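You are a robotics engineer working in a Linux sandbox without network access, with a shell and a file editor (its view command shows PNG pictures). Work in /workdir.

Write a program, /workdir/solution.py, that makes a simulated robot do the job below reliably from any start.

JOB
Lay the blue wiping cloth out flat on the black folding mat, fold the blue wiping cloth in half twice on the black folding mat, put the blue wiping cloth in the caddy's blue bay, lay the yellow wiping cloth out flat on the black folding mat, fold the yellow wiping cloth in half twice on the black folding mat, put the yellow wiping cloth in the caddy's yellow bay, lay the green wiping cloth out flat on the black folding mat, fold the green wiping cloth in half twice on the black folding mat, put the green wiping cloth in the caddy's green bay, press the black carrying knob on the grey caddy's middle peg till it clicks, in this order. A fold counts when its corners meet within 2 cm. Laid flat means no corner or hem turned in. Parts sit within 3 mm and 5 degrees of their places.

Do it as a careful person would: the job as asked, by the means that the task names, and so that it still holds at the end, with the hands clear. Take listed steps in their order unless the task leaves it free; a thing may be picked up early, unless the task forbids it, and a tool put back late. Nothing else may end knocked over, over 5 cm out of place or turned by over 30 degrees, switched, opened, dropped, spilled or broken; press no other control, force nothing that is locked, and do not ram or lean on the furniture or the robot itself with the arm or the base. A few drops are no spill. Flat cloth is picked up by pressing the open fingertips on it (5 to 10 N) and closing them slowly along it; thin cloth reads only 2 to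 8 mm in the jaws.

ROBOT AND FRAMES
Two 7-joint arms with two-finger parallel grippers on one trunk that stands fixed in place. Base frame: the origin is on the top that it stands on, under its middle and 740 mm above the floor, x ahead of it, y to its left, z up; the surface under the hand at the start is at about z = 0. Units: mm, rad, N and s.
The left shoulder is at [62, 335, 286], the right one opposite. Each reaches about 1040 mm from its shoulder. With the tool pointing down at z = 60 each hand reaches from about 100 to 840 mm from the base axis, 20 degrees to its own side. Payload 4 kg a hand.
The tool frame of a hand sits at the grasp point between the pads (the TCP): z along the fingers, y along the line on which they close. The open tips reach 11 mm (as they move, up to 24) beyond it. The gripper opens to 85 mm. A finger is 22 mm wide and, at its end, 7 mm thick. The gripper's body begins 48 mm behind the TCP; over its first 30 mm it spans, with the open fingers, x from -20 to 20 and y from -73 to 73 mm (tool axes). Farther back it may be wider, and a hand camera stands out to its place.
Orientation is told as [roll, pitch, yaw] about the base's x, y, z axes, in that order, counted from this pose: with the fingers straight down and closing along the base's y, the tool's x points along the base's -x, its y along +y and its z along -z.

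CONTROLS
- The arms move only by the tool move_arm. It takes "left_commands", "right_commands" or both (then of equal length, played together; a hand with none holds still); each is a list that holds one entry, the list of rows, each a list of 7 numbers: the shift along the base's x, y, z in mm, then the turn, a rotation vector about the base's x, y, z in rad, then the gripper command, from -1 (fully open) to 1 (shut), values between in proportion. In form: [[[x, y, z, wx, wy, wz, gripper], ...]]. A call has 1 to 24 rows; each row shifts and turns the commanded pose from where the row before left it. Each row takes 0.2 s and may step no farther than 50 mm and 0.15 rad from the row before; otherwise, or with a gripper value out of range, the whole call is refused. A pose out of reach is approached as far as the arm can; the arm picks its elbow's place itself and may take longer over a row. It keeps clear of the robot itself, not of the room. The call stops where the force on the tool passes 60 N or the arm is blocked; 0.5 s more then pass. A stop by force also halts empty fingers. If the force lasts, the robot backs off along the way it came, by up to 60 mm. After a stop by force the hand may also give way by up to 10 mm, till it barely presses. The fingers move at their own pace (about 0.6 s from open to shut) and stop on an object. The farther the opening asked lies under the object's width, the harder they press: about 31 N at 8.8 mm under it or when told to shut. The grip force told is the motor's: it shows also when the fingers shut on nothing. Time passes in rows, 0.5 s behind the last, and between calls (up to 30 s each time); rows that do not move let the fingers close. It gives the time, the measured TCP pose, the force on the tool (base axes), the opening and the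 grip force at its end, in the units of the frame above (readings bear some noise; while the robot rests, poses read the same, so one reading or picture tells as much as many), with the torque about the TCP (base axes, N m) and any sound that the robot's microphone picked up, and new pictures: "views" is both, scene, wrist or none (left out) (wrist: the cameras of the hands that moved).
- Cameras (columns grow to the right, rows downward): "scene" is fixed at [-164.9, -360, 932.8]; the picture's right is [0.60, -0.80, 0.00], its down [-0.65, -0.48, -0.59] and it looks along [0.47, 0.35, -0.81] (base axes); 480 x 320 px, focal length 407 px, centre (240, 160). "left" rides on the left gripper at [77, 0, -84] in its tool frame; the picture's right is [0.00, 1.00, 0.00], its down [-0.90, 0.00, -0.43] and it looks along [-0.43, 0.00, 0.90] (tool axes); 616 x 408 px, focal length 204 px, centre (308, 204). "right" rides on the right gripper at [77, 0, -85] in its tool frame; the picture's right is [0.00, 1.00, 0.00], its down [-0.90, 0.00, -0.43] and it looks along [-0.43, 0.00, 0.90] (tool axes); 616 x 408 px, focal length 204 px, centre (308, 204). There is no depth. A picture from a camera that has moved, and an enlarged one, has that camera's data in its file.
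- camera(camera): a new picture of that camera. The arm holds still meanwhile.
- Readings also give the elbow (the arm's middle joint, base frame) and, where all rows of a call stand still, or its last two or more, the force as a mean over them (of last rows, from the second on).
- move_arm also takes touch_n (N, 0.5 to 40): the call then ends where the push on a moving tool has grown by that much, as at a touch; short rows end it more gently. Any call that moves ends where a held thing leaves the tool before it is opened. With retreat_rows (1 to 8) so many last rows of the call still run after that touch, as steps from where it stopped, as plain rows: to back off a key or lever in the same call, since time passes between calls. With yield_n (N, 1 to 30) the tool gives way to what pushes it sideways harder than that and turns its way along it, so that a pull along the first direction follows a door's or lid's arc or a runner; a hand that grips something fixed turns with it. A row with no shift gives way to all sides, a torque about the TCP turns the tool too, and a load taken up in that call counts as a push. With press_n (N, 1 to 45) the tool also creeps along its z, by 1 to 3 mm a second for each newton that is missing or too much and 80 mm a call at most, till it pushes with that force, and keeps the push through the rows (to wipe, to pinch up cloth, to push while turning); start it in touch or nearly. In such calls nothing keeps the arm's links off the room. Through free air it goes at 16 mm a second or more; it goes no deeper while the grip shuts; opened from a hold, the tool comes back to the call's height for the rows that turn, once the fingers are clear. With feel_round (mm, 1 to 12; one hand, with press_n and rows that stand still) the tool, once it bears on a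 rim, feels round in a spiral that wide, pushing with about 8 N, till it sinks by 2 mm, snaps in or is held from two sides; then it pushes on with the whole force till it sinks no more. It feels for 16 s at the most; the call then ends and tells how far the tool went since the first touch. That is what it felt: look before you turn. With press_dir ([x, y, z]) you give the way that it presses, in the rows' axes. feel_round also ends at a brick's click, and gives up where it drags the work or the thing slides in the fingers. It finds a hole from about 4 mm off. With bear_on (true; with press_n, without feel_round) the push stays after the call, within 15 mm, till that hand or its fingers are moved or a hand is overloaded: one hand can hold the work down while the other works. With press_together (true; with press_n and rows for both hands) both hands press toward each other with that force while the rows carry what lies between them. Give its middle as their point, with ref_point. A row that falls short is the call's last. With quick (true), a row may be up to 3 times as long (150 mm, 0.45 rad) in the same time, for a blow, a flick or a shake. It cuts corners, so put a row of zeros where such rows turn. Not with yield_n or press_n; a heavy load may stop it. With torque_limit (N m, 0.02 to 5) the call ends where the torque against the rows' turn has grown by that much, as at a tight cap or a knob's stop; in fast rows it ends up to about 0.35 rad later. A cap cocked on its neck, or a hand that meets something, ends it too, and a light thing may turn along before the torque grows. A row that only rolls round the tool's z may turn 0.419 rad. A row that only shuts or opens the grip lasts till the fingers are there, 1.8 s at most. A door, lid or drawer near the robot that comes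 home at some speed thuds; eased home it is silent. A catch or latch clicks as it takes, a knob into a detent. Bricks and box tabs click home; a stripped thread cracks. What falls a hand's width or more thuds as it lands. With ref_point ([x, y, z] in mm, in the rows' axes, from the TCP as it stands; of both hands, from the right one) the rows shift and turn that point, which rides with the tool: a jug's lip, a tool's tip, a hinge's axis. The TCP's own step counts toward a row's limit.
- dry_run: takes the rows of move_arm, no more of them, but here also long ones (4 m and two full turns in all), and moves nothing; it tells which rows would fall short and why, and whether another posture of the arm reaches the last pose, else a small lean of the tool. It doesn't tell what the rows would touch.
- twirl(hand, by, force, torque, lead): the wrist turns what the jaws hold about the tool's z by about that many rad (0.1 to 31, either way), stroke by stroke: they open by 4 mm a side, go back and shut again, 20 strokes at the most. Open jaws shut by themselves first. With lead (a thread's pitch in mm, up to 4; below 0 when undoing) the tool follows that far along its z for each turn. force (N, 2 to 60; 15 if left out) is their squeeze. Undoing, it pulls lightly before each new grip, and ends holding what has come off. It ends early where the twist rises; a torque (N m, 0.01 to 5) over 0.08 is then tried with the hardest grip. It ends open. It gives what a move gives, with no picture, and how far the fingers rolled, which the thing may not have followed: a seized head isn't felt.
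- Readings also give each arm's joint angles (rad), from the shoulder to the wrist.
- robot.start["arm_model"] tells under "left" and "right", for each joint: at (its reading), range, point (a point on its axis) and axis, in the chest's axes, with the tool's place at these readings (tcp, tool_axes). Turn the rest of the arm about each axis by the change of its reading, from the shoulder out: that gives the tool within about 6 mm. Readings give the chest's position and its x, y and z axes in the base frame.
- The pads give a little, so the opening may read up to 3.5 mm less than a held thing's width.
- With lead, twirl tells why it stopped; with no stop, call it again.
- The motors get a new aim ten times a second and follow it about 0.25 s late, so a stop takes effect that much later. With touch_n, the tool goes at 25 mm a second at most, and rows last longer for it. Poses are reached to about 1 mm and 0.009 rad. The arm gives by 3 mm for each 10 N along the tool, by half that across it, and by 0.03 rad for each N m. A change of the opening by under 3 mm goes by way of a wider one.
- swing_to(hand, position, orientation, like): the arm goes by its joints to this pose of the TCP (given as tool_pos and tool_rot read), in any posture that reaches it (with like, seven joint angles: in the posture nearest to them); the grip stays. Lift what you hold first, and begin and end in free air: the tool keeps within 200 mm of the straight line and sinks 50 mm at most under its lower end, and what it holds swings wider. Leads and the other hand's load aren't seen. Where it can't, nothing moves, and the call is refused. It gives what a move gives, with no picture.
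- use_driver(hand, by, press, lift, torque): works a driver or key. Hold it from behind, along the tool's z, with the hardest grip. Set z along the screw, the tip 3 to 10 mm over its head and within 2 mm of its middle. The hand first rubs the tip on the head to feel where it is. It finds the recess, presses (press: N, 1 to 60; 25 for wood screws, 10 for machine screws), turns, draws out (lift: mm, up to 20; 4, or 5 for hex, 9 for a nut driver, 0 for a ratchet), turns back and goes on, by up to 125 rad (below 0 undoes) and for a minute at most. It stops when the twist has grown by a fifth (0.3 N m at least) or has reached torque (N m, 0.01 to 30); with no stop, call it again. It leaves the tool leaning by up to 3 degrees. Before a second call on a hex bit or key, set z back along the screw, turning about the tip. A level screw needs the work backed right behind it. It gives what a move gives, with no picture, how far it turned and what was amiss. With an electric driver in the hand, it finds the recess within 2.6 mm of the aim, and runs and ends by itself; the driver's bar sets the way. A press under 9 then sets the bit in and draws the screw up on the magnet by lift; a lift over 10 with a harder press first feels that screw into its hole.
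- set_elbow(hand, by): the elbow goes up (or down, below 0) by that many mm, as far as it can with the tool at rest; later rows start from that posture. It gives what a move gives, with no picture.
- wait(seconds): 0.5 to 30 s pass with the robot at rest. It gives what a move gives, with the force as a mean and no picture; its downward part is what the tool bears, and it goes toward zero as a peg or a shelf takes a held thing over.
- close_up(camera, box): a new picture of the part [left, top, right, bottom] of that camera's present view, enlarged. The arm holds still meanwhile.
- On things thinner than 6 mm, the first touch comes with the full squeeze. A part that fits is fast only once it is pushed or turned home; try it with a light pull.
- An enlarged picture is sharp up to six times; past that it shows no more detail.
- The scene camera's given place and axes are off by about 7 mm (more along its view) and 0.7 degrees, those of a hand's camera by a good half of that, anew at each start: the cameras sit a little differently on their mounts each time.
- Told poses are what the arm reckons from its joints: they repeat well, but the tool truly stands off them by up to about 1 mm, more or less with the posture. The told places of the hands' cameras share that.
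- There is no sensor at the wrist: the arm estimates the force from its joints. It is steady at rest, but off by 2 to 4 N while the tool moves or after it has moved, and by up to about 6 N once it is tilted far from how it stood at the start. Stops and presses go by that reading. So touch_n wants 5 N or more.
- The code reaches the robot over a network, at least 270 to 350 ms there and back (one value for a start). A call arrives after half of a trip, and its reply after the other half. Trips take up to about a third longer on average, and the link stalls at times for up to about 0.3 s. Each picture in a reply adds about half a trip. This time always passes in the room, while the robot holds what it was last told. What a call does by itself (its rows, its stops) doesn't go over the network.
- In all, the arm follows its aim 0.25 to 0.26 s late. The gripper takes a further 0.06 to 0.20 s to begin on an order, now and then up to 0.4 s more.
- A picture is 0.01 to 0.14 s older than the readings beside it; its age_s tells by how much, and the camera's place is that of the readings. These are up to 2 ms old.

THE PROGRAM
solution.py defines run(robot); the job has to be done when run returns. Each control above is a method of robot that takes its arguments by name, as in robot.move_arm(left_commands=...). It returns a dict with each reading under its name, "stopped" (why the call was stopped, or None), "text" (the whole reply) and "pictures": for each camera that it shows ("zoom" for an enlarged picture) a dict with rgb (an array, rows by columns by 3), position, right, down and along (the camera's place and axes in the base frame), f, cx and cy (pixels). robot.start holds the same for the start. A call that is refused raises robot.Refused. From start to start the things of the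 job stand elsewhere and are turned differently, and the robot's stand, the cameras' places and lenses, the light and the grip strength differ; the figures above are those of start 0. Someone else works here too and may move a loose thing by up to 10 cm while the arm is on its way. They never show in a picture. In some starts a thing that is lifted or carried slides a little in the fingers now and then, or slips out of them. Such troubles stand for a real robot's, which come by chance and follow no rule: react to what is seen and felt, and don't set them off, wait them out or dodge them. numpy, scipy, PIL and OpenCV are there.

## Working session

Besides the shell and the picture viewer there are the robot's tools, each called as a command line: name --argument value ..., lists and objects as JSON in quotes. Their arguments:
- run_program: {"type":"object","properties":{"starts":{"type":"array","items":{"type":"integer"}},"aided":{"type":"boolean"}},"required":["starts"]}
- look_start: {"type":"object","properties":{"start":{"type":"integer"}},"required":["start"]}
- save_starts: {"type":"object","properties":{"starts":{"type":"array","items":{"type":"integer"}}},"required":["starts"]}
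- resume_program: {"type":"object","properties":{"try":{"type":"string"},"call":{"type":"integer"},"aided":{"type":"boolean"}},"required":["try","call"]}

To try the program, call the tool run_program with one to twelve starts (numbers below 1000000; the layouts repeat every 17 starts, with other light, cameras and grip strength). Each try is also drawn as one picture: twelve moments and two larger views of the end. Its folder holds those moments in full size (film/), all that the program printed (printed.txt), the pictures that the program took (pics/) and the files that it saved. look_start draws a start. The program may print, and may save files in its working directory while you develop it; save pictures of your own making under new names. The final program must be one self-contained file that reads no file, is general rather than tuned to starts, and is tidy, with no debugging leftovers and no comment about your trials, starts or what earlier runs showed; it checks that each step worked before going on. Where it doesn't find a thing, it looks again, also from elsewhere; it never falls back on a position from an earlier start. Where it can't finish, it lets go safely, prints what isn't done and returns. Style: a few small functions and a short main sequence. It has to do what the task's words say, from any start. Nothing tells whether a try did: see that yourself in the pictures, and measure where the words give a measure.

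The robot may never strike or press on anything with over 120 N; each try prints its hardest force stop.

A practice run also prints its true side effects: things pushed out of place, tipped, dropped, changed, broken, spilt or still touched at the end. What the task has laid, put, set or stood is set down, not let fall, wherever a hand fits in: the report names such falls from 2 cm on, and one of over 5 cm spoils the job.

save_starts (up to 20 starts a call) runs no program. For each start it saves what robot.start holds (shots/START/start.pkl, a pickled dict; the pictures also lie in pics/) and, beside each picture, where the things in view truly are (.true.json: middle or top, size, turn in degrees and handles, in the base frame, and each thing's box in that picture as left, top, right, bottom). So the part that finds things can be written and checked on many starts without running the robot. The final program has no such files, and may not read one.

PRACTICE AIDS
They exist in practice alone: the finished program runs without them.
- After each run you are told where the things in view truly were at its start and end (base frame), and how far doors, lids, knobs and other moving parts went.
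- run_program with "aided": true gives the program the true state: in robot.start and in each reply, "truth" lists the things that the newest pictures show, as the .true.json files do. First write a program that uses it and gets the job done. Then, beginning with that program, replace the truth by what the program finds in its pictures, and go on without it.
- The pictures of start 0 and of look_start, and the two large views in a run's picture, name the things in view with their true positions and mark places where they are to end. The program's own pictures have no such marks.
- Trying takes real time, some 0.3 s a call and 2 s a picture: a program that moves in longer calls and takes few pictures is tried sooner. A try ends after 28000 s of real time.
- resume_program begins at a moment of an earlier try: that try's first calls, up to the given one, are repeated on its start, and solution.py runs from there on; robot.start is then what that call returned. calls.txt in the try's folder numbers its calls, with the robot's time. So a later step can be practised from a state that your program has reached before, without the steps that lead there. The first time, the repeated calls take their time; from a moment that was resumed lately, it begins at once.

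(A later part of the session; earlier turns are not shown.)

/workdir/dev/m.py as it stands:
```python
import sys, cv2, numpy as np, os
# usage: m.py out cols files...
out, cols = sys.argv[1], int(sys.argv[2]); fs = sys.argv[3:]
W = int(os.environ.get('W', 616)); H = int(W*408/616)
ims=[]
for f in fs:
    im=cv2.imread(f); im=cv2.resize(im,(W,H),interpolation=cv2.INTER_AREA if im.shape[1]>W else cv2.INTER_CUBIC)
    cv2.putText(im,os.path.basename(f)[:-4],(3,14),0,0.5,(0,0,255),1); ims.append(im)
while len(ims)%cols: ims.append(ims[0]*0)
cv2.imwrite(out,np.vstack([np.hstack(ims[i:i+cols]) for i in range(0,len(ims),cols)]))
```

View /workdir/v/a.png

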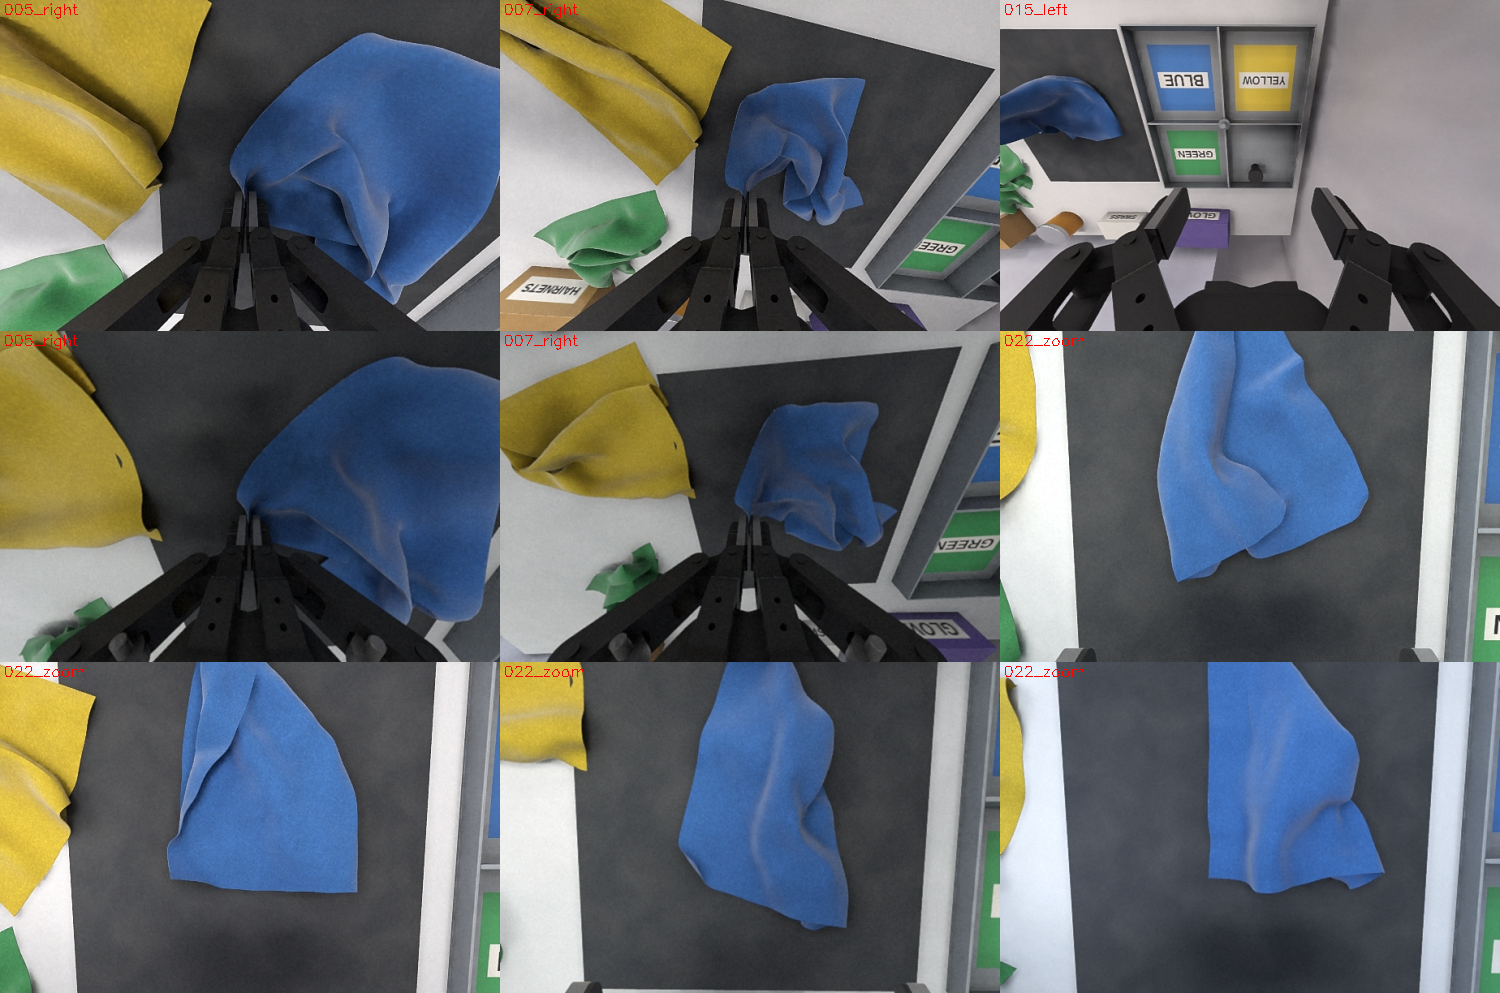

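```bash
cd /workdir
cat > dev/base.py <<'E'
import time, pickle, json
import numpy as np, cv2
from scipy.spatial.transform import Rotation as Rot
R0 = np.diag([-1., 1., -1.])
SH = {'left': np.array([62., 335.]), 'right': np.array([62., -335.])}
SG = {'left': 1, 'right': -1}
HANDS=('left','right')
def gcmd(mm): return float(np.clip(1-2*mm/85.,-1,1))
def unit(v): v=np.asarray(v,float); return v/np.linalg.norm(v)
def ang(v): return float(np.arctan2(v[1],v[0]))
def dirv(a): return np.array([np.cos(a),np.sin(a)])
def frame(q):
    """q = x,y,z,yaw,leanx,leany,gap ; lean: fingers point toward this horizontal direction"""
    return Rot.from_rotvec([q[5],-q[4],0])*Rot.from_euler('z',q[3])
def yaw_in(h,p,yaw):
    az=ang(np.asarray(p[:2])-SH[h]); s=SG[h]
    return az+s*((s*(yaw-az))%(2*np.pi))
class Rig:
    def __init__(s, robot):
        s.robot = robot; s.last = robot.start; s.any=robot.start
        s.t0 = time.time(); s.log = []; s.f=open('log.txt','w'); s.n=0
        s.q={}
        for h in HANDS:
            r=s.last; p=r[h+'_tool_pos']; R=Rot.from_euler('xyz',r[h+'_tool_rot'])
            z=R.apply([0,0,-1.]); a=np.arccos(-z[2]); l=z[:2]/max(np.linalg.norm(z[:2]),1e-9)*a
            yaw=(Rot.from_rotvec([l[1],-l[0],0]).inv()*R).as_rotvec()[2]
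            est=ang(np.array(p[:2])-SH[h])+SG[h]*(np.pi-r[h+'_joint angles'][6])
            yaw+=2*np.pi*np.round((est-yaw)/2/np.pi)
            s.q[h]=np.array([*p,yaw,*l,0 if r[h+'_finger_force']>3 else r[h+'_opening']])
    def p(s,*a): print(*a,file=s.f,flush=True)
    def pos(s, h): return np.array(s.last[h+'_tool_pos'], float)
    def note(s, r, tag=''):
        s.n+=1; s.any=r
        if 'left_tool_pos' in r: s.last = r
        r2=dict(r); r2['pictures']={}
        for c,pic in (r.get('pictures') or {}).items():
            cv2.imwrite(f'c{s.n:03d}_{tag}.jpg',pic['rgb'][:,:,::-1],[1,95]); r2['pictures'][c]={k:v for k,v in pic.items() if k!='rgb'}
        s.log.append((s.n,tag, r2))
        return r
    def show(s, h):
        r = s.last
        s.p(f"#{s.n} [{time.time()-s.t0:.0f}] t={r['t']} {h[0]} p={r[h+'_tool_pos']} yaw={s.q[h][3]:.2f} F={r[h+'_contact_force']} o={r[h+'_opening']} ff={r[h+'_finger_force']} j7={r[h+'_joint angles'][6]} el={[int(x) for x in r[h+'_elbow']]} {(r['stopped'] or '')[:110]}")
    def to(s,h,xy=None,z=None,yaw=None,lean=None,gap=None,base=None):
        q=(s.q[h] if base is None else base).copy()
        if xy is not None: q[:2]=xy[:2]
        if z is not None: q[2]=z
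        if yaw is not None: q[3]=yaw
        if lean is not None: q[4:6]=lean
        if gap is not None: q[6]=gap
        return q
    def go(s, paths, step=45., n=None, **kw):
        """paths: hand -> list of poses (same number per hand)"""
        paths={h:([v] if isinstance(v,np.ndarray) and v.ndim==1 else list(v)) for h,v in paths.items()}
        seq={h:[] for h in paths}; prev={h:s.q[h] for h in paths}
        for i in range(len(next(iter(paths.values())))):
            m=n or 1
            for h in paths:
                d=paths[h][i]-prev[h]
                m=max(m,int(np.ceil(np.linalg.norm(d[:3])/step)),int(np.ceil((abs(d[3])+np.linalg.norm(d[4:6]))/(0.4 if kw.get('quick') else 0.135))))
            for h in paths:
                seq[h]+=[prev[h]+(paths[h][i]-prev[h])*k/m for k in range(1,m+1)]; prev[h]=paths[h][i]
        rows={}
        for h in paths:
            Q=[s.q[h]]+seq[h]
            rows[h]=[[*map(float,b[:3]-a[:3]),*map(float,(frame(b)*frame(a).inv()).as_rotvec()),gcmd(b[6])] for a,b in zip(Q,Q[1:])]
        N=len(rows[h])
        for i in range(0,N,24):
            r = s.note(s.robot.move_arm(**{h+'_commands': [v[i:i+24]] for h,v in rows.items()}, **kw))
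            for h in paths: s.q[h]=seq[h][min(N,i+24)-1].copy()
            if r['stopped']: break
        for h in paths:
            e=np.linalg.norm(s.q[h][:3]-s.pos(h))
            if r['stopped'] or 'press_n' in kw or e>5: s.q[h][:3]=s.pos(h)
            if 'press_n' in kw: s.q[h][2]-=0.3*kw['press_n']
            s.show(h)
        return r
    def cam(s, c, tag=''):
        return s.note(s.robot.camera(camera=c), tag+c[0])['pictures'][c]
    def zoom(s, c, box, tag=''):
        return s.note(s.robot.close_up(camera=c, box=[int(x) for x in box]), tag+c[0]+'z')['pictures']['zoom']
    def campose(s,c):
        if c=='scene': return s.scene
        R=Rot.from_euler('xyz',s.last[c+'_tool_rot']).as_matrix()@R0
        return dict(position=s.pos(c)+R@[77,0,-85],right=R@[0,1,0],down=R@[-.903,0,-.43],along=R@[-.43,0,.903],f=204,cx=308,cy=204)
    def zoomat(s,c,P,rad,tag=''):
        if c=='scene' and not hasattr(s,'scene'): s.scene=s.robot.start.get('pictures',{}).get('scene') or s.cam('scene')
        k=s.campose(c); d=np.asarray(P,float)-k['position']; z=d@k['along']
        u=k['cx']+k['f']*(d@k['right'])/z; v=k['cy']+k['f']*(d@k['down'])/z; r=min(k['f']*rad/z,k['cy'])
        u=np.clip(u,1.5*r,2*k['cx']-1.5*r); v=np.clip(v,r,2*k['cy']-r)
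        return s.zoom(c,[u-1.5*r,v-r,u+1.5*r,v+r],tag)
    def tr(s,name='blue',tag=''):
        for t in s.any.get('truth') or []:
            if t['name'].startswith(name):
                if 'own_corners' in t: s.p('   TRUTH',tag,[[int(x) for x in c] for c in t['own_corners']],t['lies_open'],'top',t['top_z'],t['centre'],{k:v for k,v in t.items() if k not in('name','centre','corners','own_corners','top_z','lies_open')})
                return t
    def save(s):
        pickle.dump(s.log, open('log.pkl','wb'))
def pick_yaw(g,h,p,u,pref=None):
    """closing line along u; returns feasible yaw nearest to pref"""
    pref=g.q[h][3] if pref is None else pref
    az=ang(np.asarray(p[:2])-SH[h])
    c=[yaw_in(h,p,ang(u)-np.pi/2+k*np.pi) for k in (0,1)]
    c=[y for y in c if 0.15<abs(y-az)<2*np.pi-0.15]
    return min(c,key=lambda y:abs(y-pref))
def pinch(g, spec, gap=40., z0=2., force=7, keep=0.):
    """spec: hand -> (xy of TCP, u inward, yaw)"""
    g.go({h:[g.to(h,xy=p,z=max(g.q[h][2],110) if 0 else 110,yaw=y,lean=(0,0),gap=gap),g.to(h,xy=p,z=z0+27,yaw=y,lean=(0,0),gap=gap)] for h,(p,u,y) in spec.items()})
    g.go({h:g.q[h] for h in spec},n=3,press_n=force)
    g.go({h:[g.to(h,xy=g.q[h][:2]+u*(keep*gap/2+0.5),gap=0)] for h,(p,u,y) in spec.items()},n=8,press_n=force)
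E
cat > dev/e3.py <<'E'
def lay(g,mat,sx,half,L,tag,drop=None):
    # held edge ends at mat + sx*L/2
    drop=drop or L
    def P(x,z): return {h:g.to(h,xy=(x,mat[1]+SG[h]*half),z=z) for h in HANDS}
    x0=mat[0]-sx*drop/2
    W=[P(x0-sx*30,drop+45),P(x0+sx*30,drop),P(x0+sx*(drop*0.7),drop*0.45+20),P(x0+sx*(drop-15),36)]
    g.go({h:[w[h] for w in W[:1]] for h in HANDS},step=30)
    g.go({h:[w[h] for w in W[1:]] for h in HANDS},step=25); g.tr(tag='laid')
    g.go({h:[g.to(h,gap=45,z=37),g.to(h,gap=45,z=38),g.to(h,gap=45,z=120)] for h in HANDS},n=3); g.tr(tag='released')
    look(g,mat,tag)
def look(g,mat,tag):
    g.go({'left':g.to('left',xy=(mat[0]+40,200),z=200),'right':g.to('right',xy=(mat[0]+90,mat[1]),z=270,yaw=0,lean=(0,0),gap=85)},quick=True,step=70)
    g.zoomat('right',[*mat[:2],0],190,tag)
def run(robot):
    g = Rig(robot)
    try:
        t=g.tr(); mat=np.array(g.tr('black fold')['top'])
        C=np.array(t['own_corners']); m=np.array(t['centre'])
        diag=int(t['centre'][0])%2==0
        c=C[0]; u=unit((m-c)[:2]); p=c[:2]+u*12
        pinch(g,{'left':(p,u,pick_yaw(g,'left',p,u))})
        g.go({'left':g.to('left',xy=p+[0,45],z=90)})
        t=g.tr(); C=np.array(t['own_corners'])
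        c=C[2 if diag else 1]; u2=unit((m-c)[:2]) if diag else np.array([0,1.]); p=c[:2]+u2*(12 if diag else 0)
        pinch(g,{'right':(p,u2,pick_yaw(g,'right',p,u2))},gap=40 if diag else 30)
        g.cam('right','pinch')
        g.go({h:[g.to(h,z=200),g.to(h,xy=(mat[0],mat[1]+SG[h]*90),z=320,yaw=0)] for h in HANDS}); g.tr(tag='up')
        g.zoomat('scene',[*mat[:2],200],230,'hang')
        g.go({h:g.to(h,xy=(mat[0],mat[1]+SG[h]*(185 if diag else 135))) for h in HANDS},step=4,touch_n=5); g.tr(tag='stretched')
        g.zoomat('scene',[*mat[:2],200],230,'taut'); g.cam('right','taut')
        half=(g.q['left'][1]-g.q['right'][1])/2-3
        lay(g,mat,1,half,240,'laid',170 if diag else 240)
        if not diag:
            t=g.tr(); C=np.array(t['own_corners']); m=np.array(t['centre'])
            spec={}
            for h,c in (('left',C[3]),('right',C[2])):
                u=unit((m-c)[:2]); p=c[:2]+u*12; spec[h]=(p,u,pick_yaw(g,h,p,u))
            pinch(g,spec,keep=1); g.tr(tag='pinched'); g.cam('right','pinch')
            half=np.linalg.norm(g.q['left'][:2]-g.q['right'][:2])/2
            g.go({h:g.to(h,xy=(mat[0],mat[1]+SG[h]*half),z=300,yaw=SG[h]*np.pi/4) for h in HANDS}); g.tr(tag='up')
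            g.zoomat('scene',[*mat[:2],200],230,'hang')
            lay(g,mat,-1,half,240,'laid2')
    finally:
        g.save()
E
cat dev/base.py dev/e3.py > solution.py
```

```text
(no output)
```

run_program --starts '[0,5,7,10]' --aided true

```text
start 0: the program ran to its end; ended at 64 s after 29 calls; force stops 0; side effects: none; picture: runs/004_start0/film.png
truly, at the start (base frame, mm): blue wiping cloth middle [311.0, -80.0, 17.0], its own corners [[380.0, 11.0, 3.0], [357.0, -106.0, 3.0], [292.0, -200.0, 23.0], [257.0, -50.0, 3.0]], 40% lying open; black folding mat top [360.0, -95.0, 2.0], turned -90.0 degrees; caddy's blue bay top [278.0, 166.0, 4.0], turned -90.0 degrees; yellow wiping cloth middle [267.0, -376.0, 16.0], its own corners [[228.0, -382.0, 1.0], [260.0, -469.0, 2.0], [338.0, -311.0, 1.0], [189.0, -277.0, 3.0]], 41% lying open; caddy's yellow bay top [278.0, 331.0, 4.0], turned -90.0 degrees; green wiping cloth middle [505.0, -386.0, 14.0], its own corners [[393.0, -314.0, 1.0], [535.0, -343.0, 1.0], [596.0, -387.0, 1.0], [523.0, -507.0, 7.0]], 40% lying open; caddy's green bay top [443.0, 166.0, 4.0], turned -90.0 degrees; black carrying knob middle [510.0, 359.0, 29.0], turned -4.0 degrees; hand paste tin middle [670.0, -260.0, 30.0], turned -90.0 degrees; hairnet box middle [670.0, -460.0, 35.0], turned -87.0 degrees; glove box middle [670.0, 140.0, 30.0], turned -93.0 degrees; grey caddy middle [360.0, 248.0, 27.0], turned -90.0 degrees; swab box middle [670.0, -70.0, 23.0], turned -91.0 degrees
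truly, at the end (base frame, mm): blue wiping cloth middle [370.0, -4.0, 13.0], its own corners [[456.0, 60.0, 2.0], [409.0, -24.0, 3.0], [316.0, -46.0, 14.0], [253.0, 0.0, 3.0]], 35% lying open; black folding mat top [360.0, -95.0, 2.0], turned -90.0 degrees; caddy's blue bay top [278.0, 166.0, 4.0], turned -90.0 degrees; yellow wiping cloth middle [267.0, -376.0, 16.0], its own corners [[228.0, -382.0, 1.0], [260.0, -469.0, 2.0], [338.0, -311.0, 1.0], [189.0, -277.0, 3.0]], 41% lying open; caddy's yellow bay top [278.0, 331.0, 4.0], turned -90.0 degrees; green wiping cloth middle [505.0, -386.0, 14.0], its own corners [[393.0, -314.0, 1.0], [535.0, -343.0, 1.0], [596.0, -387.0, 1.0], [523.0, -507.0, 7.0]], 40% lying open; caddy's green bay top [443.0, 166.0, 4.0], turned -90.0 degrees; black carrying knob middle [510.0, 359.0, 29.0], turned -4.0 degrees; grey caddy middle [360.0, 248.0, 27.0], turned -90.0 degrees; glove box middle [670.0, 140.0, 30.0], turned -93.0 degrees; swab box middle [670.0, -70.0, 23.0], turned -91.0 degrees; hand paste tin middle [670.0, -260.0, 30.0], turned -90.0 degrees

start 5: the program ran to its end; ended at 62 s after 29 calls; force stops 0; side effects: none; picture: runs/004_start5/film.png
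truly, at the start (base frame, mm): blue wiping cloth middle [339.0, -49.0, 17.0], its own corners [[345.0, 41.0, 3.0], [382.0, -77.0, 3.0], [373.0, -162.0, 11.0], [297.0, -19.0, 4.0]], 42% lying open; black folding mat top [360.0, -95.0, 2.0], turned -90.0 degrees; caddy's blue bay top [278.0, 166.0, 4.0], turned -90.0 degrees; yellow wiping cloth middle [246.0, -372.0, 23.0], its own corners [[181.0, -368.0, 5.0], [192.0, -438.0, 6.0], [364.0, -379.0, 1.0], [238.0, -269.0, 1.0]], 33% lying open; caddy's yellow bay top [278.0, 331.0, 4.0], turned -90.0 degrees; green wiping cloth middle [506.0, -396.0, 17.0], its own corners [[432.0, -331.0, 23.0], [527.0, -343.0, 1.0], [599.0, -369.0, 1.0], [562.0, -504.0, 7.0]], 36% lying open; caddy's green bay top [443.0, 166.0, 4.0], turned -90.0 degrees; black carrying knob middle [405.0, 313.0, 29.0], turned -152.0 degrees; grey caddy middle [360.0, 248.0, 27.0], turned -90.0 degrees; glove box middle [670.0, 140.0, 30.0], turned -93.0 degrees; swab box middle [670.0, -70.0, 23.0], turned -91.0 degrees; hand paste tin middle [670.0, -260.0, 30.0], turned -90.0 degrees
truly, at the end (base frame, mm): blue wiping cloth middle [374.0, -10.0, 13.0], its own corners [[437.0, 67.0, 1.0], [453.0, -31.0, 3.0], [341.0, -110.0, 3.0], [259.0, -18.0, 3.0]], 39% lying open; black folding mat top [360.0, -95.0, 2.0], turned -90.0 degrees; caddy's blue bay top [278.0, 166.0, 4.0], turned -90.0 degrees; yellow wiping cloth middle [246.0, -372.0, 23.0], its own corners [[181.0, -368.0, 5.0], [192.0, -438.0, 6.0], [364.0, -379.0, 1.0], [238.0, -269.0, 1.0]], 33% lying open; caddy's yellow bay top [278.0, 331.0, 4.0], turned -90.0 degrees; green wiping cloth middle [506.0, -396.0, 17.0], its own corners [[432.0, -331.0, 23.0], [527.0, -343.0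, 1.0], [599.0, -369.0, 1.0], [562.0, -504.0, 7.0]], 36% lying open; caddy's green bay top [443.0, 166.0, 4.0], turned -90.0 degrees; black carrying knob middle [405.0, 313.0, 29.0], turned -152.0 degrees; grey caddy middle [360.0, 248.0, 27.0], turned -90.0 degrees; glove box middle [670.0, 140.0, 30.0], turned -93.0 degrees; swab box middle [670.0, -70.0, 23.0], turned -91.0 degrees; hand paste tin middle [670.0, -260.0, 30.0], turned -90.0 degrees

start 7: the program ran to its end; ended at 44 s after 18 calls; force stops 0; side effects: none; picture: runs/004_start7/film.png
truly, at the start (base frame, mm): blue wiping cloth middle [342.0, -68.0, 16.0], its own corners [[394.0, 14.0, 3.0], [400.0, -107.0, 4.0], [337.0, -195.0, 3.0], [310.0, -10.0, 3.0]], 41% lying open; black folding mat top [360.0, -95.0, 2.0], turned -90.0 degrees; caddy's blue bay top [278.0, 166.0, 4.0], turned -90.0 degrees; yellow wiping cloth middle [242.0, -366.0, 15.0], its own corners [[189.0, -378.0, 14.0], [237.0, -451.0, 1.0], [284.0, -270.0, 1.0], [160.0, -277.0, 1.0]], 39% lying open; caddy's yellow bay top [278.0, 331.0, 4.0], turned -90.0 degrees; green wiping cloth middle [507.0, -389.0, 16.0], its own corners [[386.0, -335.0, 3.0], [544.0, -330.0, 1.0], [587.0, -367.0, 1.0], [547.0, -503.0, 7.0]], 39% lying open; caddy's green bay top [443.0, 166.0, 4.0], turned -90.0 degrees; black carrying knob middle [475.0, 313.0, 29.0], turned -21.0 degrees; glove box middle [670.0, 140.0, 30.0], turned -93.0 degrees; swab box middle [670.0, -70.0, 23.0], turned -91.0 degrees; grey caddy middle [360.0, 248.0, 27.0], turned -90.0 degrees; hand paste tin middle [670.0, -260.0, 30.0], turned -90.0 degrees
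truly, at the end (base frame, mm): blue wiping cloth middle [381.0, 67.0, 24.0], its own corners [[461.0, 67.0, 49.0], [383.0, 132.0, 5.0], [405.0, 38.0, 3.0], [345.0, 102.0, 24.0]], 25% lying open; black folding mat top [360.0, -95.0, 2.0], turned -90.0 degrees; caddy's blue bay top [278.0, 165.0, 4.0], turned -90.0 degrees; yellow wiping cloth middle [242.0, -366.0, 15.0], its own corners [[189.0, -378.0, 14.0], [237.0, -451.0, 1.0], [284.0, -270.0, 1.0], [160.0, -277.0, 1.0]], 39% lying open; caddy's yellow bay top [278.0, 330.0, 4.0], turned -90.0 degrees; green wiping cloth middle [507.0, -389.0, 16.0], its own corners [[386.0, -335.0, 3.0], [544.0, -330.0, 1.0], [587.0, -367.0, 1.0], [547.0, -503.0, 7.0]], 39% lying open; caddy's green bay top [443.0, 165.0, 4.0], turned -90.0 degrees; black carrying knob middle [475.0, 313.0, 29.0], turned -21.0 degrees; grey caddy middle [360.0, 248.0, 27.0], turned -90.0 degrees; glove box middle [670.0, 140.0, 30.0], turned -93.0 degrees; swab box middle [670.0, -70.0, 23.0], turned -91.0 degrees; hand paste tin middle [670.0, -260.0, 30.0], turned -90.0 degrees

start 10: the program crashed; ended at 0 s after 0 calls; force stops 0; side effects: none; picture: runs/004_start10/film.png
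truly, at the start (base frame, mm): blue wiping cloth middle [326.0, -63.0, 16.0], its own corners [[389.0, 8.0, 3.0], [378.0, -103.0, 3.0], [307.0, -188.0, 3.0], [291.0, -23.0, 5.0]], 41% lying open; black folding mat top [360.0, -95.0, 2.0], turned -90.0 degrees; caddy's blue bay top [278.0, 166.0, 4.0], turned -90.0 degrees; yellow wiping cloth middle [254.0, -357.0, 15.0], its own corners [[184.0, -376.0, 25.0], [223.0, -452.0, 1.0], [373.0, -290.0, 2.0], [204.0, -260.0, 1.0]], 42% lying open; caddy's yellow bay top [278.0, 331.0, 4.0], turned -90.0 degrees; green wiping cloth middle [505.0, -365.0, 17.0], its own corners [[393.0, -302.0, 1.0], [545.0, -318.0, 1.0], [592.0, -353.0, 1.0], [546.0, -482.0, 1.0]], 39% lying open; caddy's green bay top [443.0, 166.0, 4.0], turned -90.0 degrees; black carrying knob middle [480.0, 354.0, 29.0], turned 91.0 degrees; glove box middle [670.0, 140.0, 30.0], turned -93.0 degrees; swab box middle [670.0, -70.0, 23.0], turned -91.0 degrees; grey caddy middle [360.0, 248.0, 27.0], turned -90.0 degrees; hand paste tin middle [670.0, -260.0, 30.0], turned -90.0 degrees
truly, at the end (base frame, mm): blue wiping cloth middle [326.0, -63.0, 16.0], its own corners [[389.0, 8.0, 3.0], [378.0, -103.0, 3.0], [307.0, -188.0, 3.0], [291.0, -23.0, 5.0]], 41% lying open; black folding mat top [360.0, -95.0, 2.0], turned -90.0 degrees; caddy's blue bay top [278.0, 166.0, 4.0], turned -90.0 degrees; yellow wiping cloth middle [254.0, -357.0, 15.0], its own corners [[184.0, -376.0, 25.0], [223.0, -452.0, 1.0], [373.0, -290.0, 2.0], [204.0, -260.0, 1.0]], 42% lying open; caddy's yellow bay top [278.0, 331.0, 4.0], turned -90.0 degrees; green wiping cloth middle [505.0, -365.0, 17.0], its own corners [[393.0, -302.0, 1.0], [545.0, -318.0, 1.0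], [592.0, -353.0, 1.0], [546.0, -482.0, 1.0]], 39% lying open; caddy's green bay top [443.0, 166.0, 4.0], turned -90.0 degrees; black carrying knob middle [480.0, 354.0, 29.0], turned 91.0 degrees; glove box middle [670.0, 140.0, 30.0], turned -93.0 degrees; swab box middle [670.0, -70.0, 23.0], turned -91.0 degrees; grey caddy middle [360.0, 248.0, 27.0], turned -90.0 degrees; hand paste tin middle [670.0, -260.0, 30.0], turned -90.0 degrees
solution.py:25: RuntimeWarning: invalid value encountered in arccos
  z=R.apply([0,0,-1.]); a=np.arccos(-z[2]); l=z[:2]/max(np.linalg.norm(z[:2]),1e-9)*a
Traceback (most recent call last):
  File "solution.py", line 124, in run
    g = Rig(robot)
  File "solution.py", line 26, in __init__
    yaw=(Rot.from_rotvec([l[1],-l[0],0]).inv()*R).as_rotvec()[2]
         ~~~~~~~~~~~~~~~~~~~~~~~~~~~~~~~~~~~~~^~
  File "scipy/spatial/transform/_rotation.pyx", line 2692, in scipy.spatial.transform._rotation.Rotation.__mul__
  File "scipy/spatial/transform/_rotation.pyx", line 870, in scipy.spatial.transform._rotation.Rotation.__init__
ValueError: Found zero norm quaternions in `quat`.
```

```bash
cd /workdir; sed -i 's/a=np.arccos(-z\[2\])/a=np.arccos(min(1,-z[2]))/' dev/base.py; head -22 runs/004_start0/log.txt | cut -c1-210; echo; head -16 runs/004_start7/log.txt | cut -c1-210;  W=500 python3 dev/m.py v/a.png 3 $(for s in 0 5 7; do ls runs/004_start$s/c0*.jpg | head -3; done)
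```

```text
   TRUTH  [[380, 11, 3], [357, -106, 3], [292, -200, 23], [257, -50, 3]] 0.4 top 48.0 [311.0, -80.0, 17.0] {}
#1 [2] t=2.3 l p=[372.1, 1.2, 29.0] yaw=-0.65 F=[-0.7, 0.6, -0.2] o=40.0 ff=0.1 j7=2.592 el=[310, 181, 590] 
#2 [5] t=3.8 l p=[372.4, 0.9, 25.5] yaw=-0.65 F=[-2.8, 2.3, 8.9] o=40.3 ff=1.2 j7=2.59 el=[311, 180, 588] 
#3 [28] t=11.2 l p=[372.1, -0.2, 27.6] yaw=-0.65 F=[-1.8, 0.3, 7.0] o=8.3 ff=10.3 j7=2.581 el=[310, 178, 588] 
#4 [34] t=12.9 l p=[372.8, 48.3, 88.3] yaw=-0.65 F=[-0.5, 0.5, 0.7] o=1.4 ff=30.6 j7=2.683 el=[283, 239, 631] 
   TRUTH  [[363, 57, 56], [393, -90, 3], [279, -201, 3], [259, -44, 3]] 0.54 top 76.0 [324.0, -53.0, 19.0] {}
#5 [43] t=16.4 r p=[393.6, -90.9, 29.0] yaw=0.00 F=[0.6, -0.5, 0.9] o=29.9 ff=0.0 j7=1.658 el=[377, -312, 562] 
#6 [49] t=17.9 r p=[394.2, -90.6, 27.4] yaw=0.00 F=[-1.3, -2.1, 9.1] o=29.9 ff=0.1 j7=1.655 el=[377, -311, 561] 
#7 [64] t=21.8 r p=[394.4, -88.8, 28.6] yaw=0.00 F=[-0.5, -0.7, 7.3] o=2.2 ff=30.7 j7=1.655 el=[377, -310, 562] 
#9 [78] t=24.9 l p=[360.0, -5.8, 319.6] yaw=0.00 F=[-0.7, -2.9, -0.3] o=1.4 ff=30.7 j7=2.164 el=[193, 258, 679] 
#9 [78] t=24.9 r p=[358.3, -183.0, 319.9] yaw=0.00 F=[-0.6, 3.7, -1.1] o=2.2 ff=31.0 j7=2.292 el=[160, -423, 684] 
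   TRUTH up [[344, -5, 287], [381, -187, 279], [319, -250, 139], [356, -30, 86]] 0.16 top 307.0 [356.0, -112.0, 214.0] {}
#11 [85] t=26.9 l p=[358.7, -5.8, 320.6] yaw=0.00 F=[0.5, -1.6, -0.3] o=1.4 ff=30.6 j7=2.164 el=[192, 260, 679] stopped in row 3 (left hand): the force on the tool changed by as much as was asked; the commanded
#11 [85] t=26.9 r p=[358.6, -184.4, 320.2] yaw=0.00 F=[0.6, 2.5, 1.0] o=2.2 ff=30.5 j7=2.3 el=[160, -425, 684] stopped in row 3 (left hand): the force on the tool changed by as much as was asked; the commanded 
   TRUTH stretched [[343, -5, 288], [380, -186, 275], [312, -248, 137], [360, -29, 88]] 0.18 top 306.0 [357.0, -112.0, 214.0] {}
#14 [94] t=30.0 l p=[211.6, -7.2, 284.1] yaw=0.00 F=[1.1, -1.4, -0.4] o=1.4 ff=30.6 j7=1.871 el=[129, 280, 697] 
#14 [94] t=30.0 r p=[210.7, -183.3, 283.9] yaw=0.00 F=[0.5, 2.1, -0.1] o=2.2 ff=30.7 j7=1.988 el=[96, -462, 684] 
#15 [106] t=34.1 l p=[466.0, -7.3, 35.9] yaw=0.00 F=[-1.1, -1.6, 1.8] o=1.4 ff=30.8 j7=2.171 el=[342, 186, 562] 
#15 [106] t=34.1 r p=[464.8, -182.7, 35.6] yaw=0.00 F=[0.0, 1.4, 2.5] o=2.2 ff=30.6 j7=2.047 el=[368, -383, 567] 
   TRUTH laid [[450, -7, 4], [478, -192, 2], [293, -248, 3], [281, -12, 13]] 0.81 top 26.0 [397.0, -110.0, 6.0] {}
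#16 [114] t=37.5 l p=[466.5, -5.7, 117.7] yaw=0.00 F=[-0.4, 0.1, -0.7] o=44.6 ff=0.0 j7=2.222 el=[312, 208, 598] 
#16 [114] t=37.5 r p=[465.3, -183.8, 119.2] yaw=0.00 F=[-0.6, -1.1, 0.1] o=45.4 ff=0.1 j7=2.169 el=[324, -401, 606] 

   TRUTH  [[394, 14, 3], [400, -107, 4], [337, -195, 3], [310, -10, 3]] 0.41 top 49.0 [342.0, -68.0, 16.0] {}
#1 [2] t=2.1 l p=[388.2, 3.6, 29.7] yaw=-0.57 F=[-0.7, -0.7, -0.1] o=40.3 ff=0.1 j7=2.576 el=[313, 181, 586] 
#2 [4] t=3.6 l p=[388.3, 3.5, 25.5] yaw=-0.57 F=[-1.4, 0.5, 6.7] o=40.8 ff=0.6 j7=2.574 el=[315, 180, 585] 
#3 [25] t=11.8 l p=[387.6, 2.7, 27.5] yaw=-0.57 F=[-1.3, -0.9, 7.2] o=1.6 ff=24.6 j7=2.571 el=[314, 181, 586] 
#4 [29] t=13.2 l p=[388.2, 50.0, 89.4] yaw=-0.57 F=[-0.9, -1.6, 0.2] o=1.6 ff=24.4 j7=2.667 el=[285, 239, 628] 
   TRUTH  [[388, 50, 65], [417, -102, 5], [337, -194, 3], [308, -9, 3]] 0.51 top 78.0 [346.0, -48.0, 19.0] {}
#5 [35] t=15.8 r p=[337.1, -182.2, 29.4] yaw=-0.04 F=[-0.6, -0.5, -1.3] o=40.0 ff=0.1 j7=1.454 el=[357, -383, 580] 
#6 [39] t=17.3 r p=[337.4, -181.1, 24.9] yaw=-0.04 F=[0.2, 0.4, 8.6] o=40.8 ff=1.6 j7=1.429 el=[360, -382, 577] 
#7 [54] t=21.8 r p=[337.3, -181.6, 26.9] yaw=-0.04 F=[-0.1, -2.5, 7.5] o=0.0 ff=19.9 j7=1.426 el=[359, -380, 577] 
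#9 [66] t=25.1 l p=[360.0, -4.5, 319.4] yaw=0.00 F=[-1.1, 1.4, -1.4] o=1.6 ff=24.8 j7=2.161 el=[193, 257, 677] 
#9 [66] t=25.1 r p=[359.8, -184.9, 319.4] yaw=0.00 F=[-2.0, -1.5, -3.2] o=0.0 ff=20.5 j7=2.084 el=[210, -462, 656] 
   TRUTH up [[359, -4, 294], [344, 32, 110], [391, -56, 3], [346, 33, 84]] 0.14 top 308.0 [380.0, -10.0, 143.0] {}
#11 [83] t=31.6 l p=[360.5, 91.6, 318.7] yaw=0.00 F=[0.5, 0.4, 2.0] o=1.6 ff=25.2 j7=2.384 el=[142, 308, 698] 
#11 [83] t=31.6 r p=[360.2, -281.0, 319.4] yaw=0.00 F=[1.1, -0.5, -0.8] o=0.0 ff=19.9 j7=2.215 el=[176, -536, 634] 
   TRUTH stretched [[360, 91, 294], [361, 144, 111], [394, 32, 3], [367, 145, 85]] 0.16 top 307.0 [384.0, 89.0, 143.0] {}
#14 [92] t=35.0 l p=[244.4, 88.7, 214.3] yaw=0.00 F=[-2.1, -0.3, 1.8] o=1.6 ff=25.0 j7=2.14 el=[111, 312, 703] 
```

View /workdir/v/a.png

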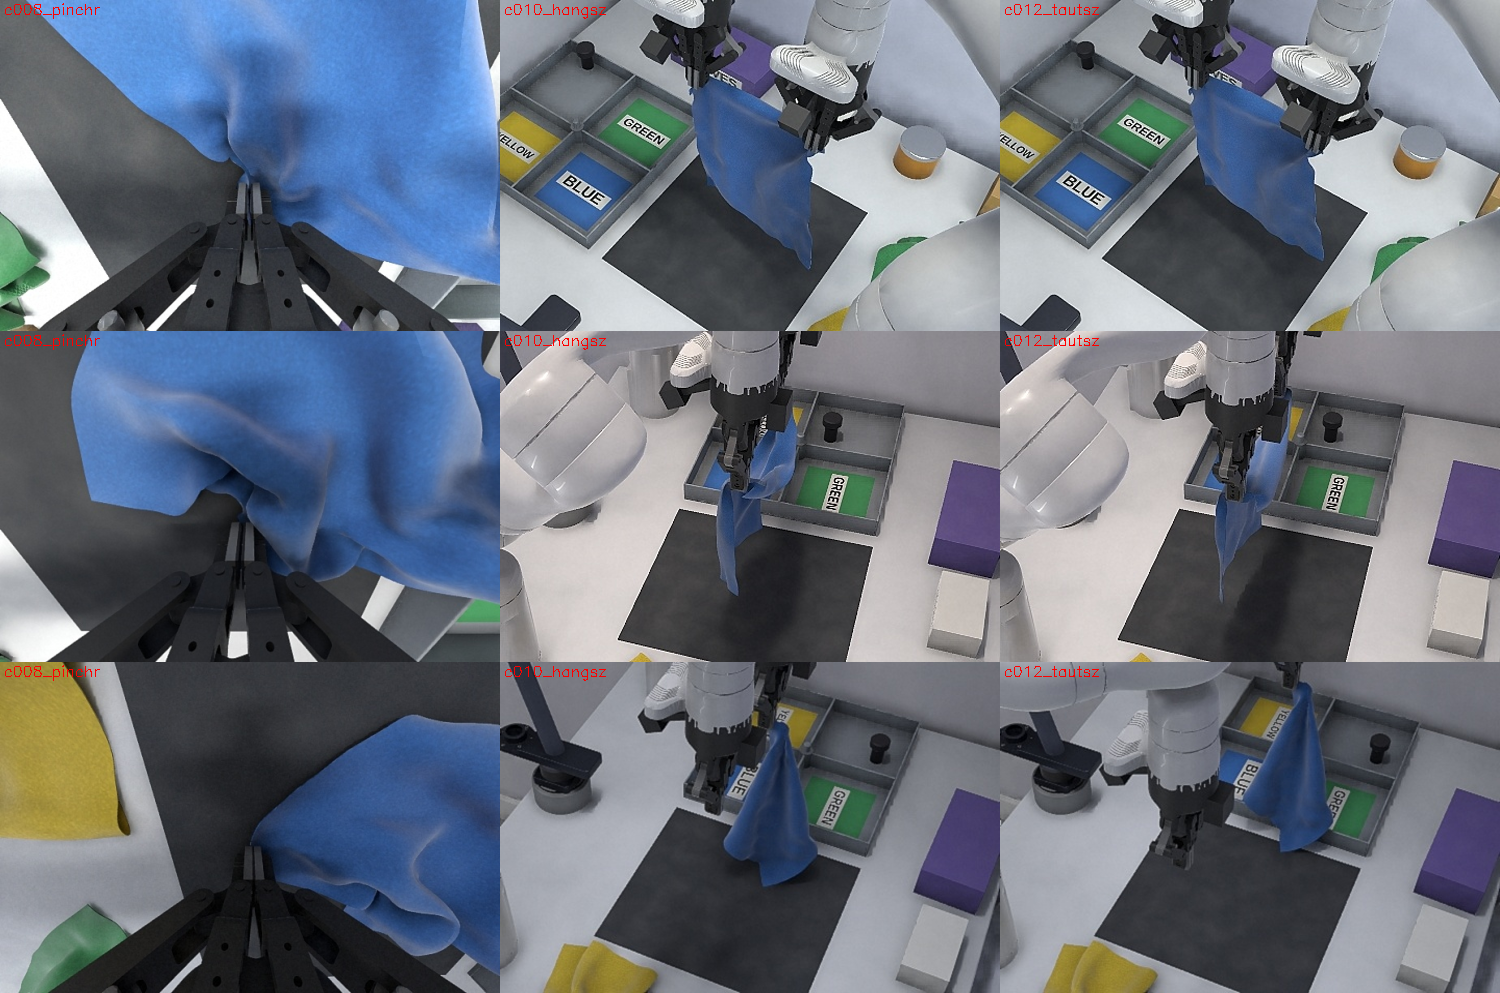

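```bash
cd /workdir; tail -n +23 runs/004_start0/log.txt | cut -c1-170 | head -14; echo; grep -E "TRUTH|#(2[0-2]|3|7) " runs/004_start5/log.txt | cut -c1-170;  W=500 python3 dev/m.py v/a.png 3 $(for s in 0 5; do ls runs/004_start$s/c0*.jpg | sed -n 4,6p; done)
```

```text
   TRUTH released [[481, 17, 5], [486, -202, 3], [291, -244, 3], [287, -8, 13]] 0.89 top 22.0 [401.0, -110.0, 5.0] {}
#17 [115] t=39.3 l p=[401.3, 202.8, 197.4] yaw=0.00 F=[-0.6, 0.0, -0.3] o=44.6 ff=0.0 j7=2.611 el=[183, 341, 688] 
#17 [115] t=39.3 r p=[450.0, -97.4, 269.3] yaw=0.00 F=[0.7, -0.3, -0.5] o=85.3 ff=0.0 j7=2.164 el=[282, -355, 642] 
   TRUTH  [[481, 17, 5], [486, -202, 3], [291, -244, 3], [287, -8, 13]] 0.89 top 22.0 [401.0, -110.0, 5.0] {}
#19 [119] t=42.6 l p=[297.5, -13.6, 26.2] yaw=0.84 F=[-0.4, 1.3, 0.6] o=40.0 ff=0.0 j7=1.396 el=[208, 108, 611] 
#19 [119] t=42.6 r p=[298.4, -237.1, 27.6] yaw=-0.69 F=[0.9, -1.2, 1.4] o=40.3 ff=0.0 j7=1.168 el=[282, -312, 641] 
#20 [122] t=44.0 l p=[298.3, -14.8, 24.9] yaw=0.84 F=[0.3, 1.9, 7.4] o=40.7 ff=1.3 j7=1.396 el=[208, 108, 611] 
#20 [122] t=44.0 r p=[299.1, -236.8, 25.9] yaw=-0.69 F=[0.9, -1.2, 6.4] o=40.7 ff=0.8 j7=1.148 el=[282, -306, 642] 
#21 [128] t=46.5 l p=[311.7, -27.5, 27.2] yaw=0.84 F=[-2.3, 2.3, 7.9] o=2.2 ff=30.8 j7=1.401 el=[214, 104, 606] 
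#21 [128] t=46.5 r p=[310.8, -222.2, 27.3] yaw=-0.69 F=[-1.3, -3.0, 6.8] o=0.0 ff=24.8 j7=1.164 el=[289, -308, 638] 
   TRUTH pinched [[482, 16, 4], [486, -204, 3], [308, -223, 2], [310, -29, 13]] 0.83 top 21.0 [401.0, -111.0, 6.0] {}
#23 [138] t=49.4 l p=[360.4, 3.8, 298.5] yaw=0.79 F=[-1.2, 1.3, -0.7] o=2.5 ff=30.9 j7=1.543 el=[154, 231, 683] 
#23 [138] t=49.4 r p=[360.2, -191.4, 299.6] yaw=-0.79 F=[0.5, -1.5, 0.9] o=0.0 ff=25.1 j7=1.763 el=[115, -364, 702] 
   TRUTH up [[359, 75, 100], [384, -37, 12], [363, -13, 87], [358, 3, 285]] 0.19 top 289.0 [370.0, 2.0, 137.0] {}

   TRUTH  [[345, 41, 3], [382, -77, 3], [373, -162, 11], [297, -19, 4]] 0.42 top 53.0 [339.0, -49.0, 17.0] {}
#3 [12] t=7.0 l p=[345.1, 26.8, 27.0] yaw=-0.07 F=[1.4, -1.7, 7.2] o=1.6 ff=36.4 j7=1.948 el=[299, 190, 602] 
   TRUTH  [[344, 76, 64], [389, -65, 3], [366, -163, 3], [296, -19, 4]] 0.52 top 77.0 [333.0, -29.0, 19.0] {}
#7 [45] t=16.7 r p=[390.2, -63.3, 28.1] yaw=0.00 F=[0.1, 0.0, 7.7] o=1.6 ff=36.7 j7=1.395 el=[442, -346, 463] 
   TRUTH up [[359, -3, 294], [364, -192, 283], [394, -244, 164], [367, -34, 85]] 0.26 top 306.0 [356.0, -110.0, 217.0] {}
   TRUTH stretched [[359, 17, 294], [386, -207, 277], [366, -262, 155], [362, -39, 89]] 0.24 top 307.0 [356.0, -116.0, 226.0] {}
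   TRUTH laid [[465, 15, 11], [484, -210, 4], [317, -260, 2], [285, -31, 3]] 0.85 top 23.0 [405.0, -112.0, 6.0] {}
   TRUTH released [[472, 26, 9], [480, -202, 3], [317, -258, 3], [286, -30, 3]] 0.86 top 22.0 [406.0, -111.0, 6.0] {}
   TRUTH  [[472, 26, 9], [480, -202, 3], [317, -258, 3], [286, -30, 3]] 0.86 top 22.0 [406.0, -111.0, 6.0] {}
#20 [104] t=40.7 l p=[296.7, -37.2, 25.4] yaw=0.98 F=[-1.1, 1.8, 8.1] o=40.4 ff=0.6 j7=1.101 el=[225, 108, 604] 
#20 [104] t=40.7 r p=[323.2, -248.1, 25.7] yaw=-0.54 F=[2.4, 1.1, 6.8] o=40.0 ff=0.9 j7=0.859 el=[363, -494, 527] 
#21 [110] t=43.1 l p=[312.6, -47.9, 27.2] yaw=0.98 F=[-1.5, 0.3, 5.5] o=1.6 ff=36.9 j7=1.115 el=[231, 107, 598] 
#21 [110] t=43.1 r p=[333.1, -231.8, 27.4] yaw=-0.54 F=[-1.2, -2.4, 8.3] o=0.0 ff=29.9 j7=0.881 el=[372, -480, 525] 
   TRUTH pinched [[477, 27, 3], [481, -202, 3], [332, -235, 2], [312, -49, 2]] 0.8 top 22.0 [406.0, -112.0, 6.0] {}
   TRUTH up [[342, 61, 90], [408, -56, 3], [296, 12, 107], [362, -5, 267]] 0.22 top 286.0 [363.0, -9.0, 140.0] {}
   TRUTH laid [[437, 63, 1], [453, -31, 3], [340, -109, 3], [259, -6, 4]] 0.4 top 35.0 [370.0, -8.0, 13.0] {}
   TRUTH released [[437, 67, 1], [453, -31, 3], [341, -110, 3], [259, -18, 3]] 0.39 top 35.0 [374.0, -10.0, 13.0] {}
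```

View /workdir/v/a.png

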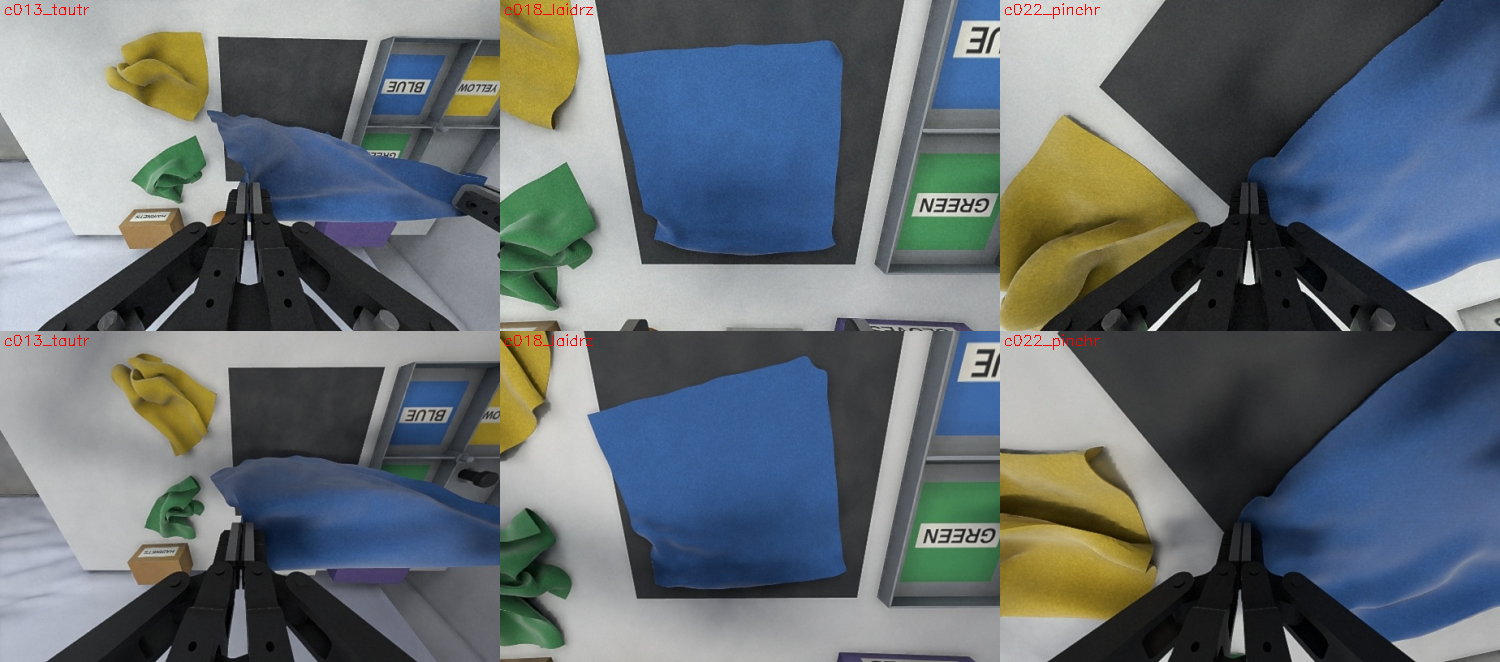

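```bash
cd /workdir; python3 - <<'E'
s=open('dev/e3.py').read()
open('dev/lay.py','w').write(s[:s.index('def run')])
E
cat > dev/e4.py <<'E'
def run(robot):
    g = Rig(robot)
    try:
        t=g.tr(); mat=np.array([360,-95,2.])
        C=np.array(t['own_corners']); m=np.array(t['centre'])
        for i in (0,1,3): g.zoomat('right',C[i],50,'c%d'%i)
        spec={}
        for h,c in (('left',C[3]),('right',C[2])):
            u=unit((m-c)[:2]); p=c[:2]+u*20; spec[h]=(p,u,pick_yaw(g,h,p,u))
        pinch(g,spec,gap=46,keep=1); g.tr(tag='pinched')
        for h in HANDS: g.zoomat(h,g.pos(h)-[0,0,20],40,'pinch')
        half=np.linalg.norm(g.q['left'][:2]-g.q['right'][:2])/2
        g.go({h:g.to(h,xy=(mat[0],mat[1]+SG[h]*half),z=300,yaw=SG[h]*np.pi/4) for h in HANDS}); g.tr(tag='up')
        g.zoomat('scene',[*mat[:2],200],200,'hang')
        lay(g,mat,-1,half,240,'laid2',drop=215)
        C=np.array(g.tr()['own_corners'])
        for i in (1,3): g.zoomat('right',C[i],50,'c%d'%i)
    finally:
        g.save()
E
cat dev/base.py dev/lay.py dev/e4.py > solution.py
```

```text
(no output)
```

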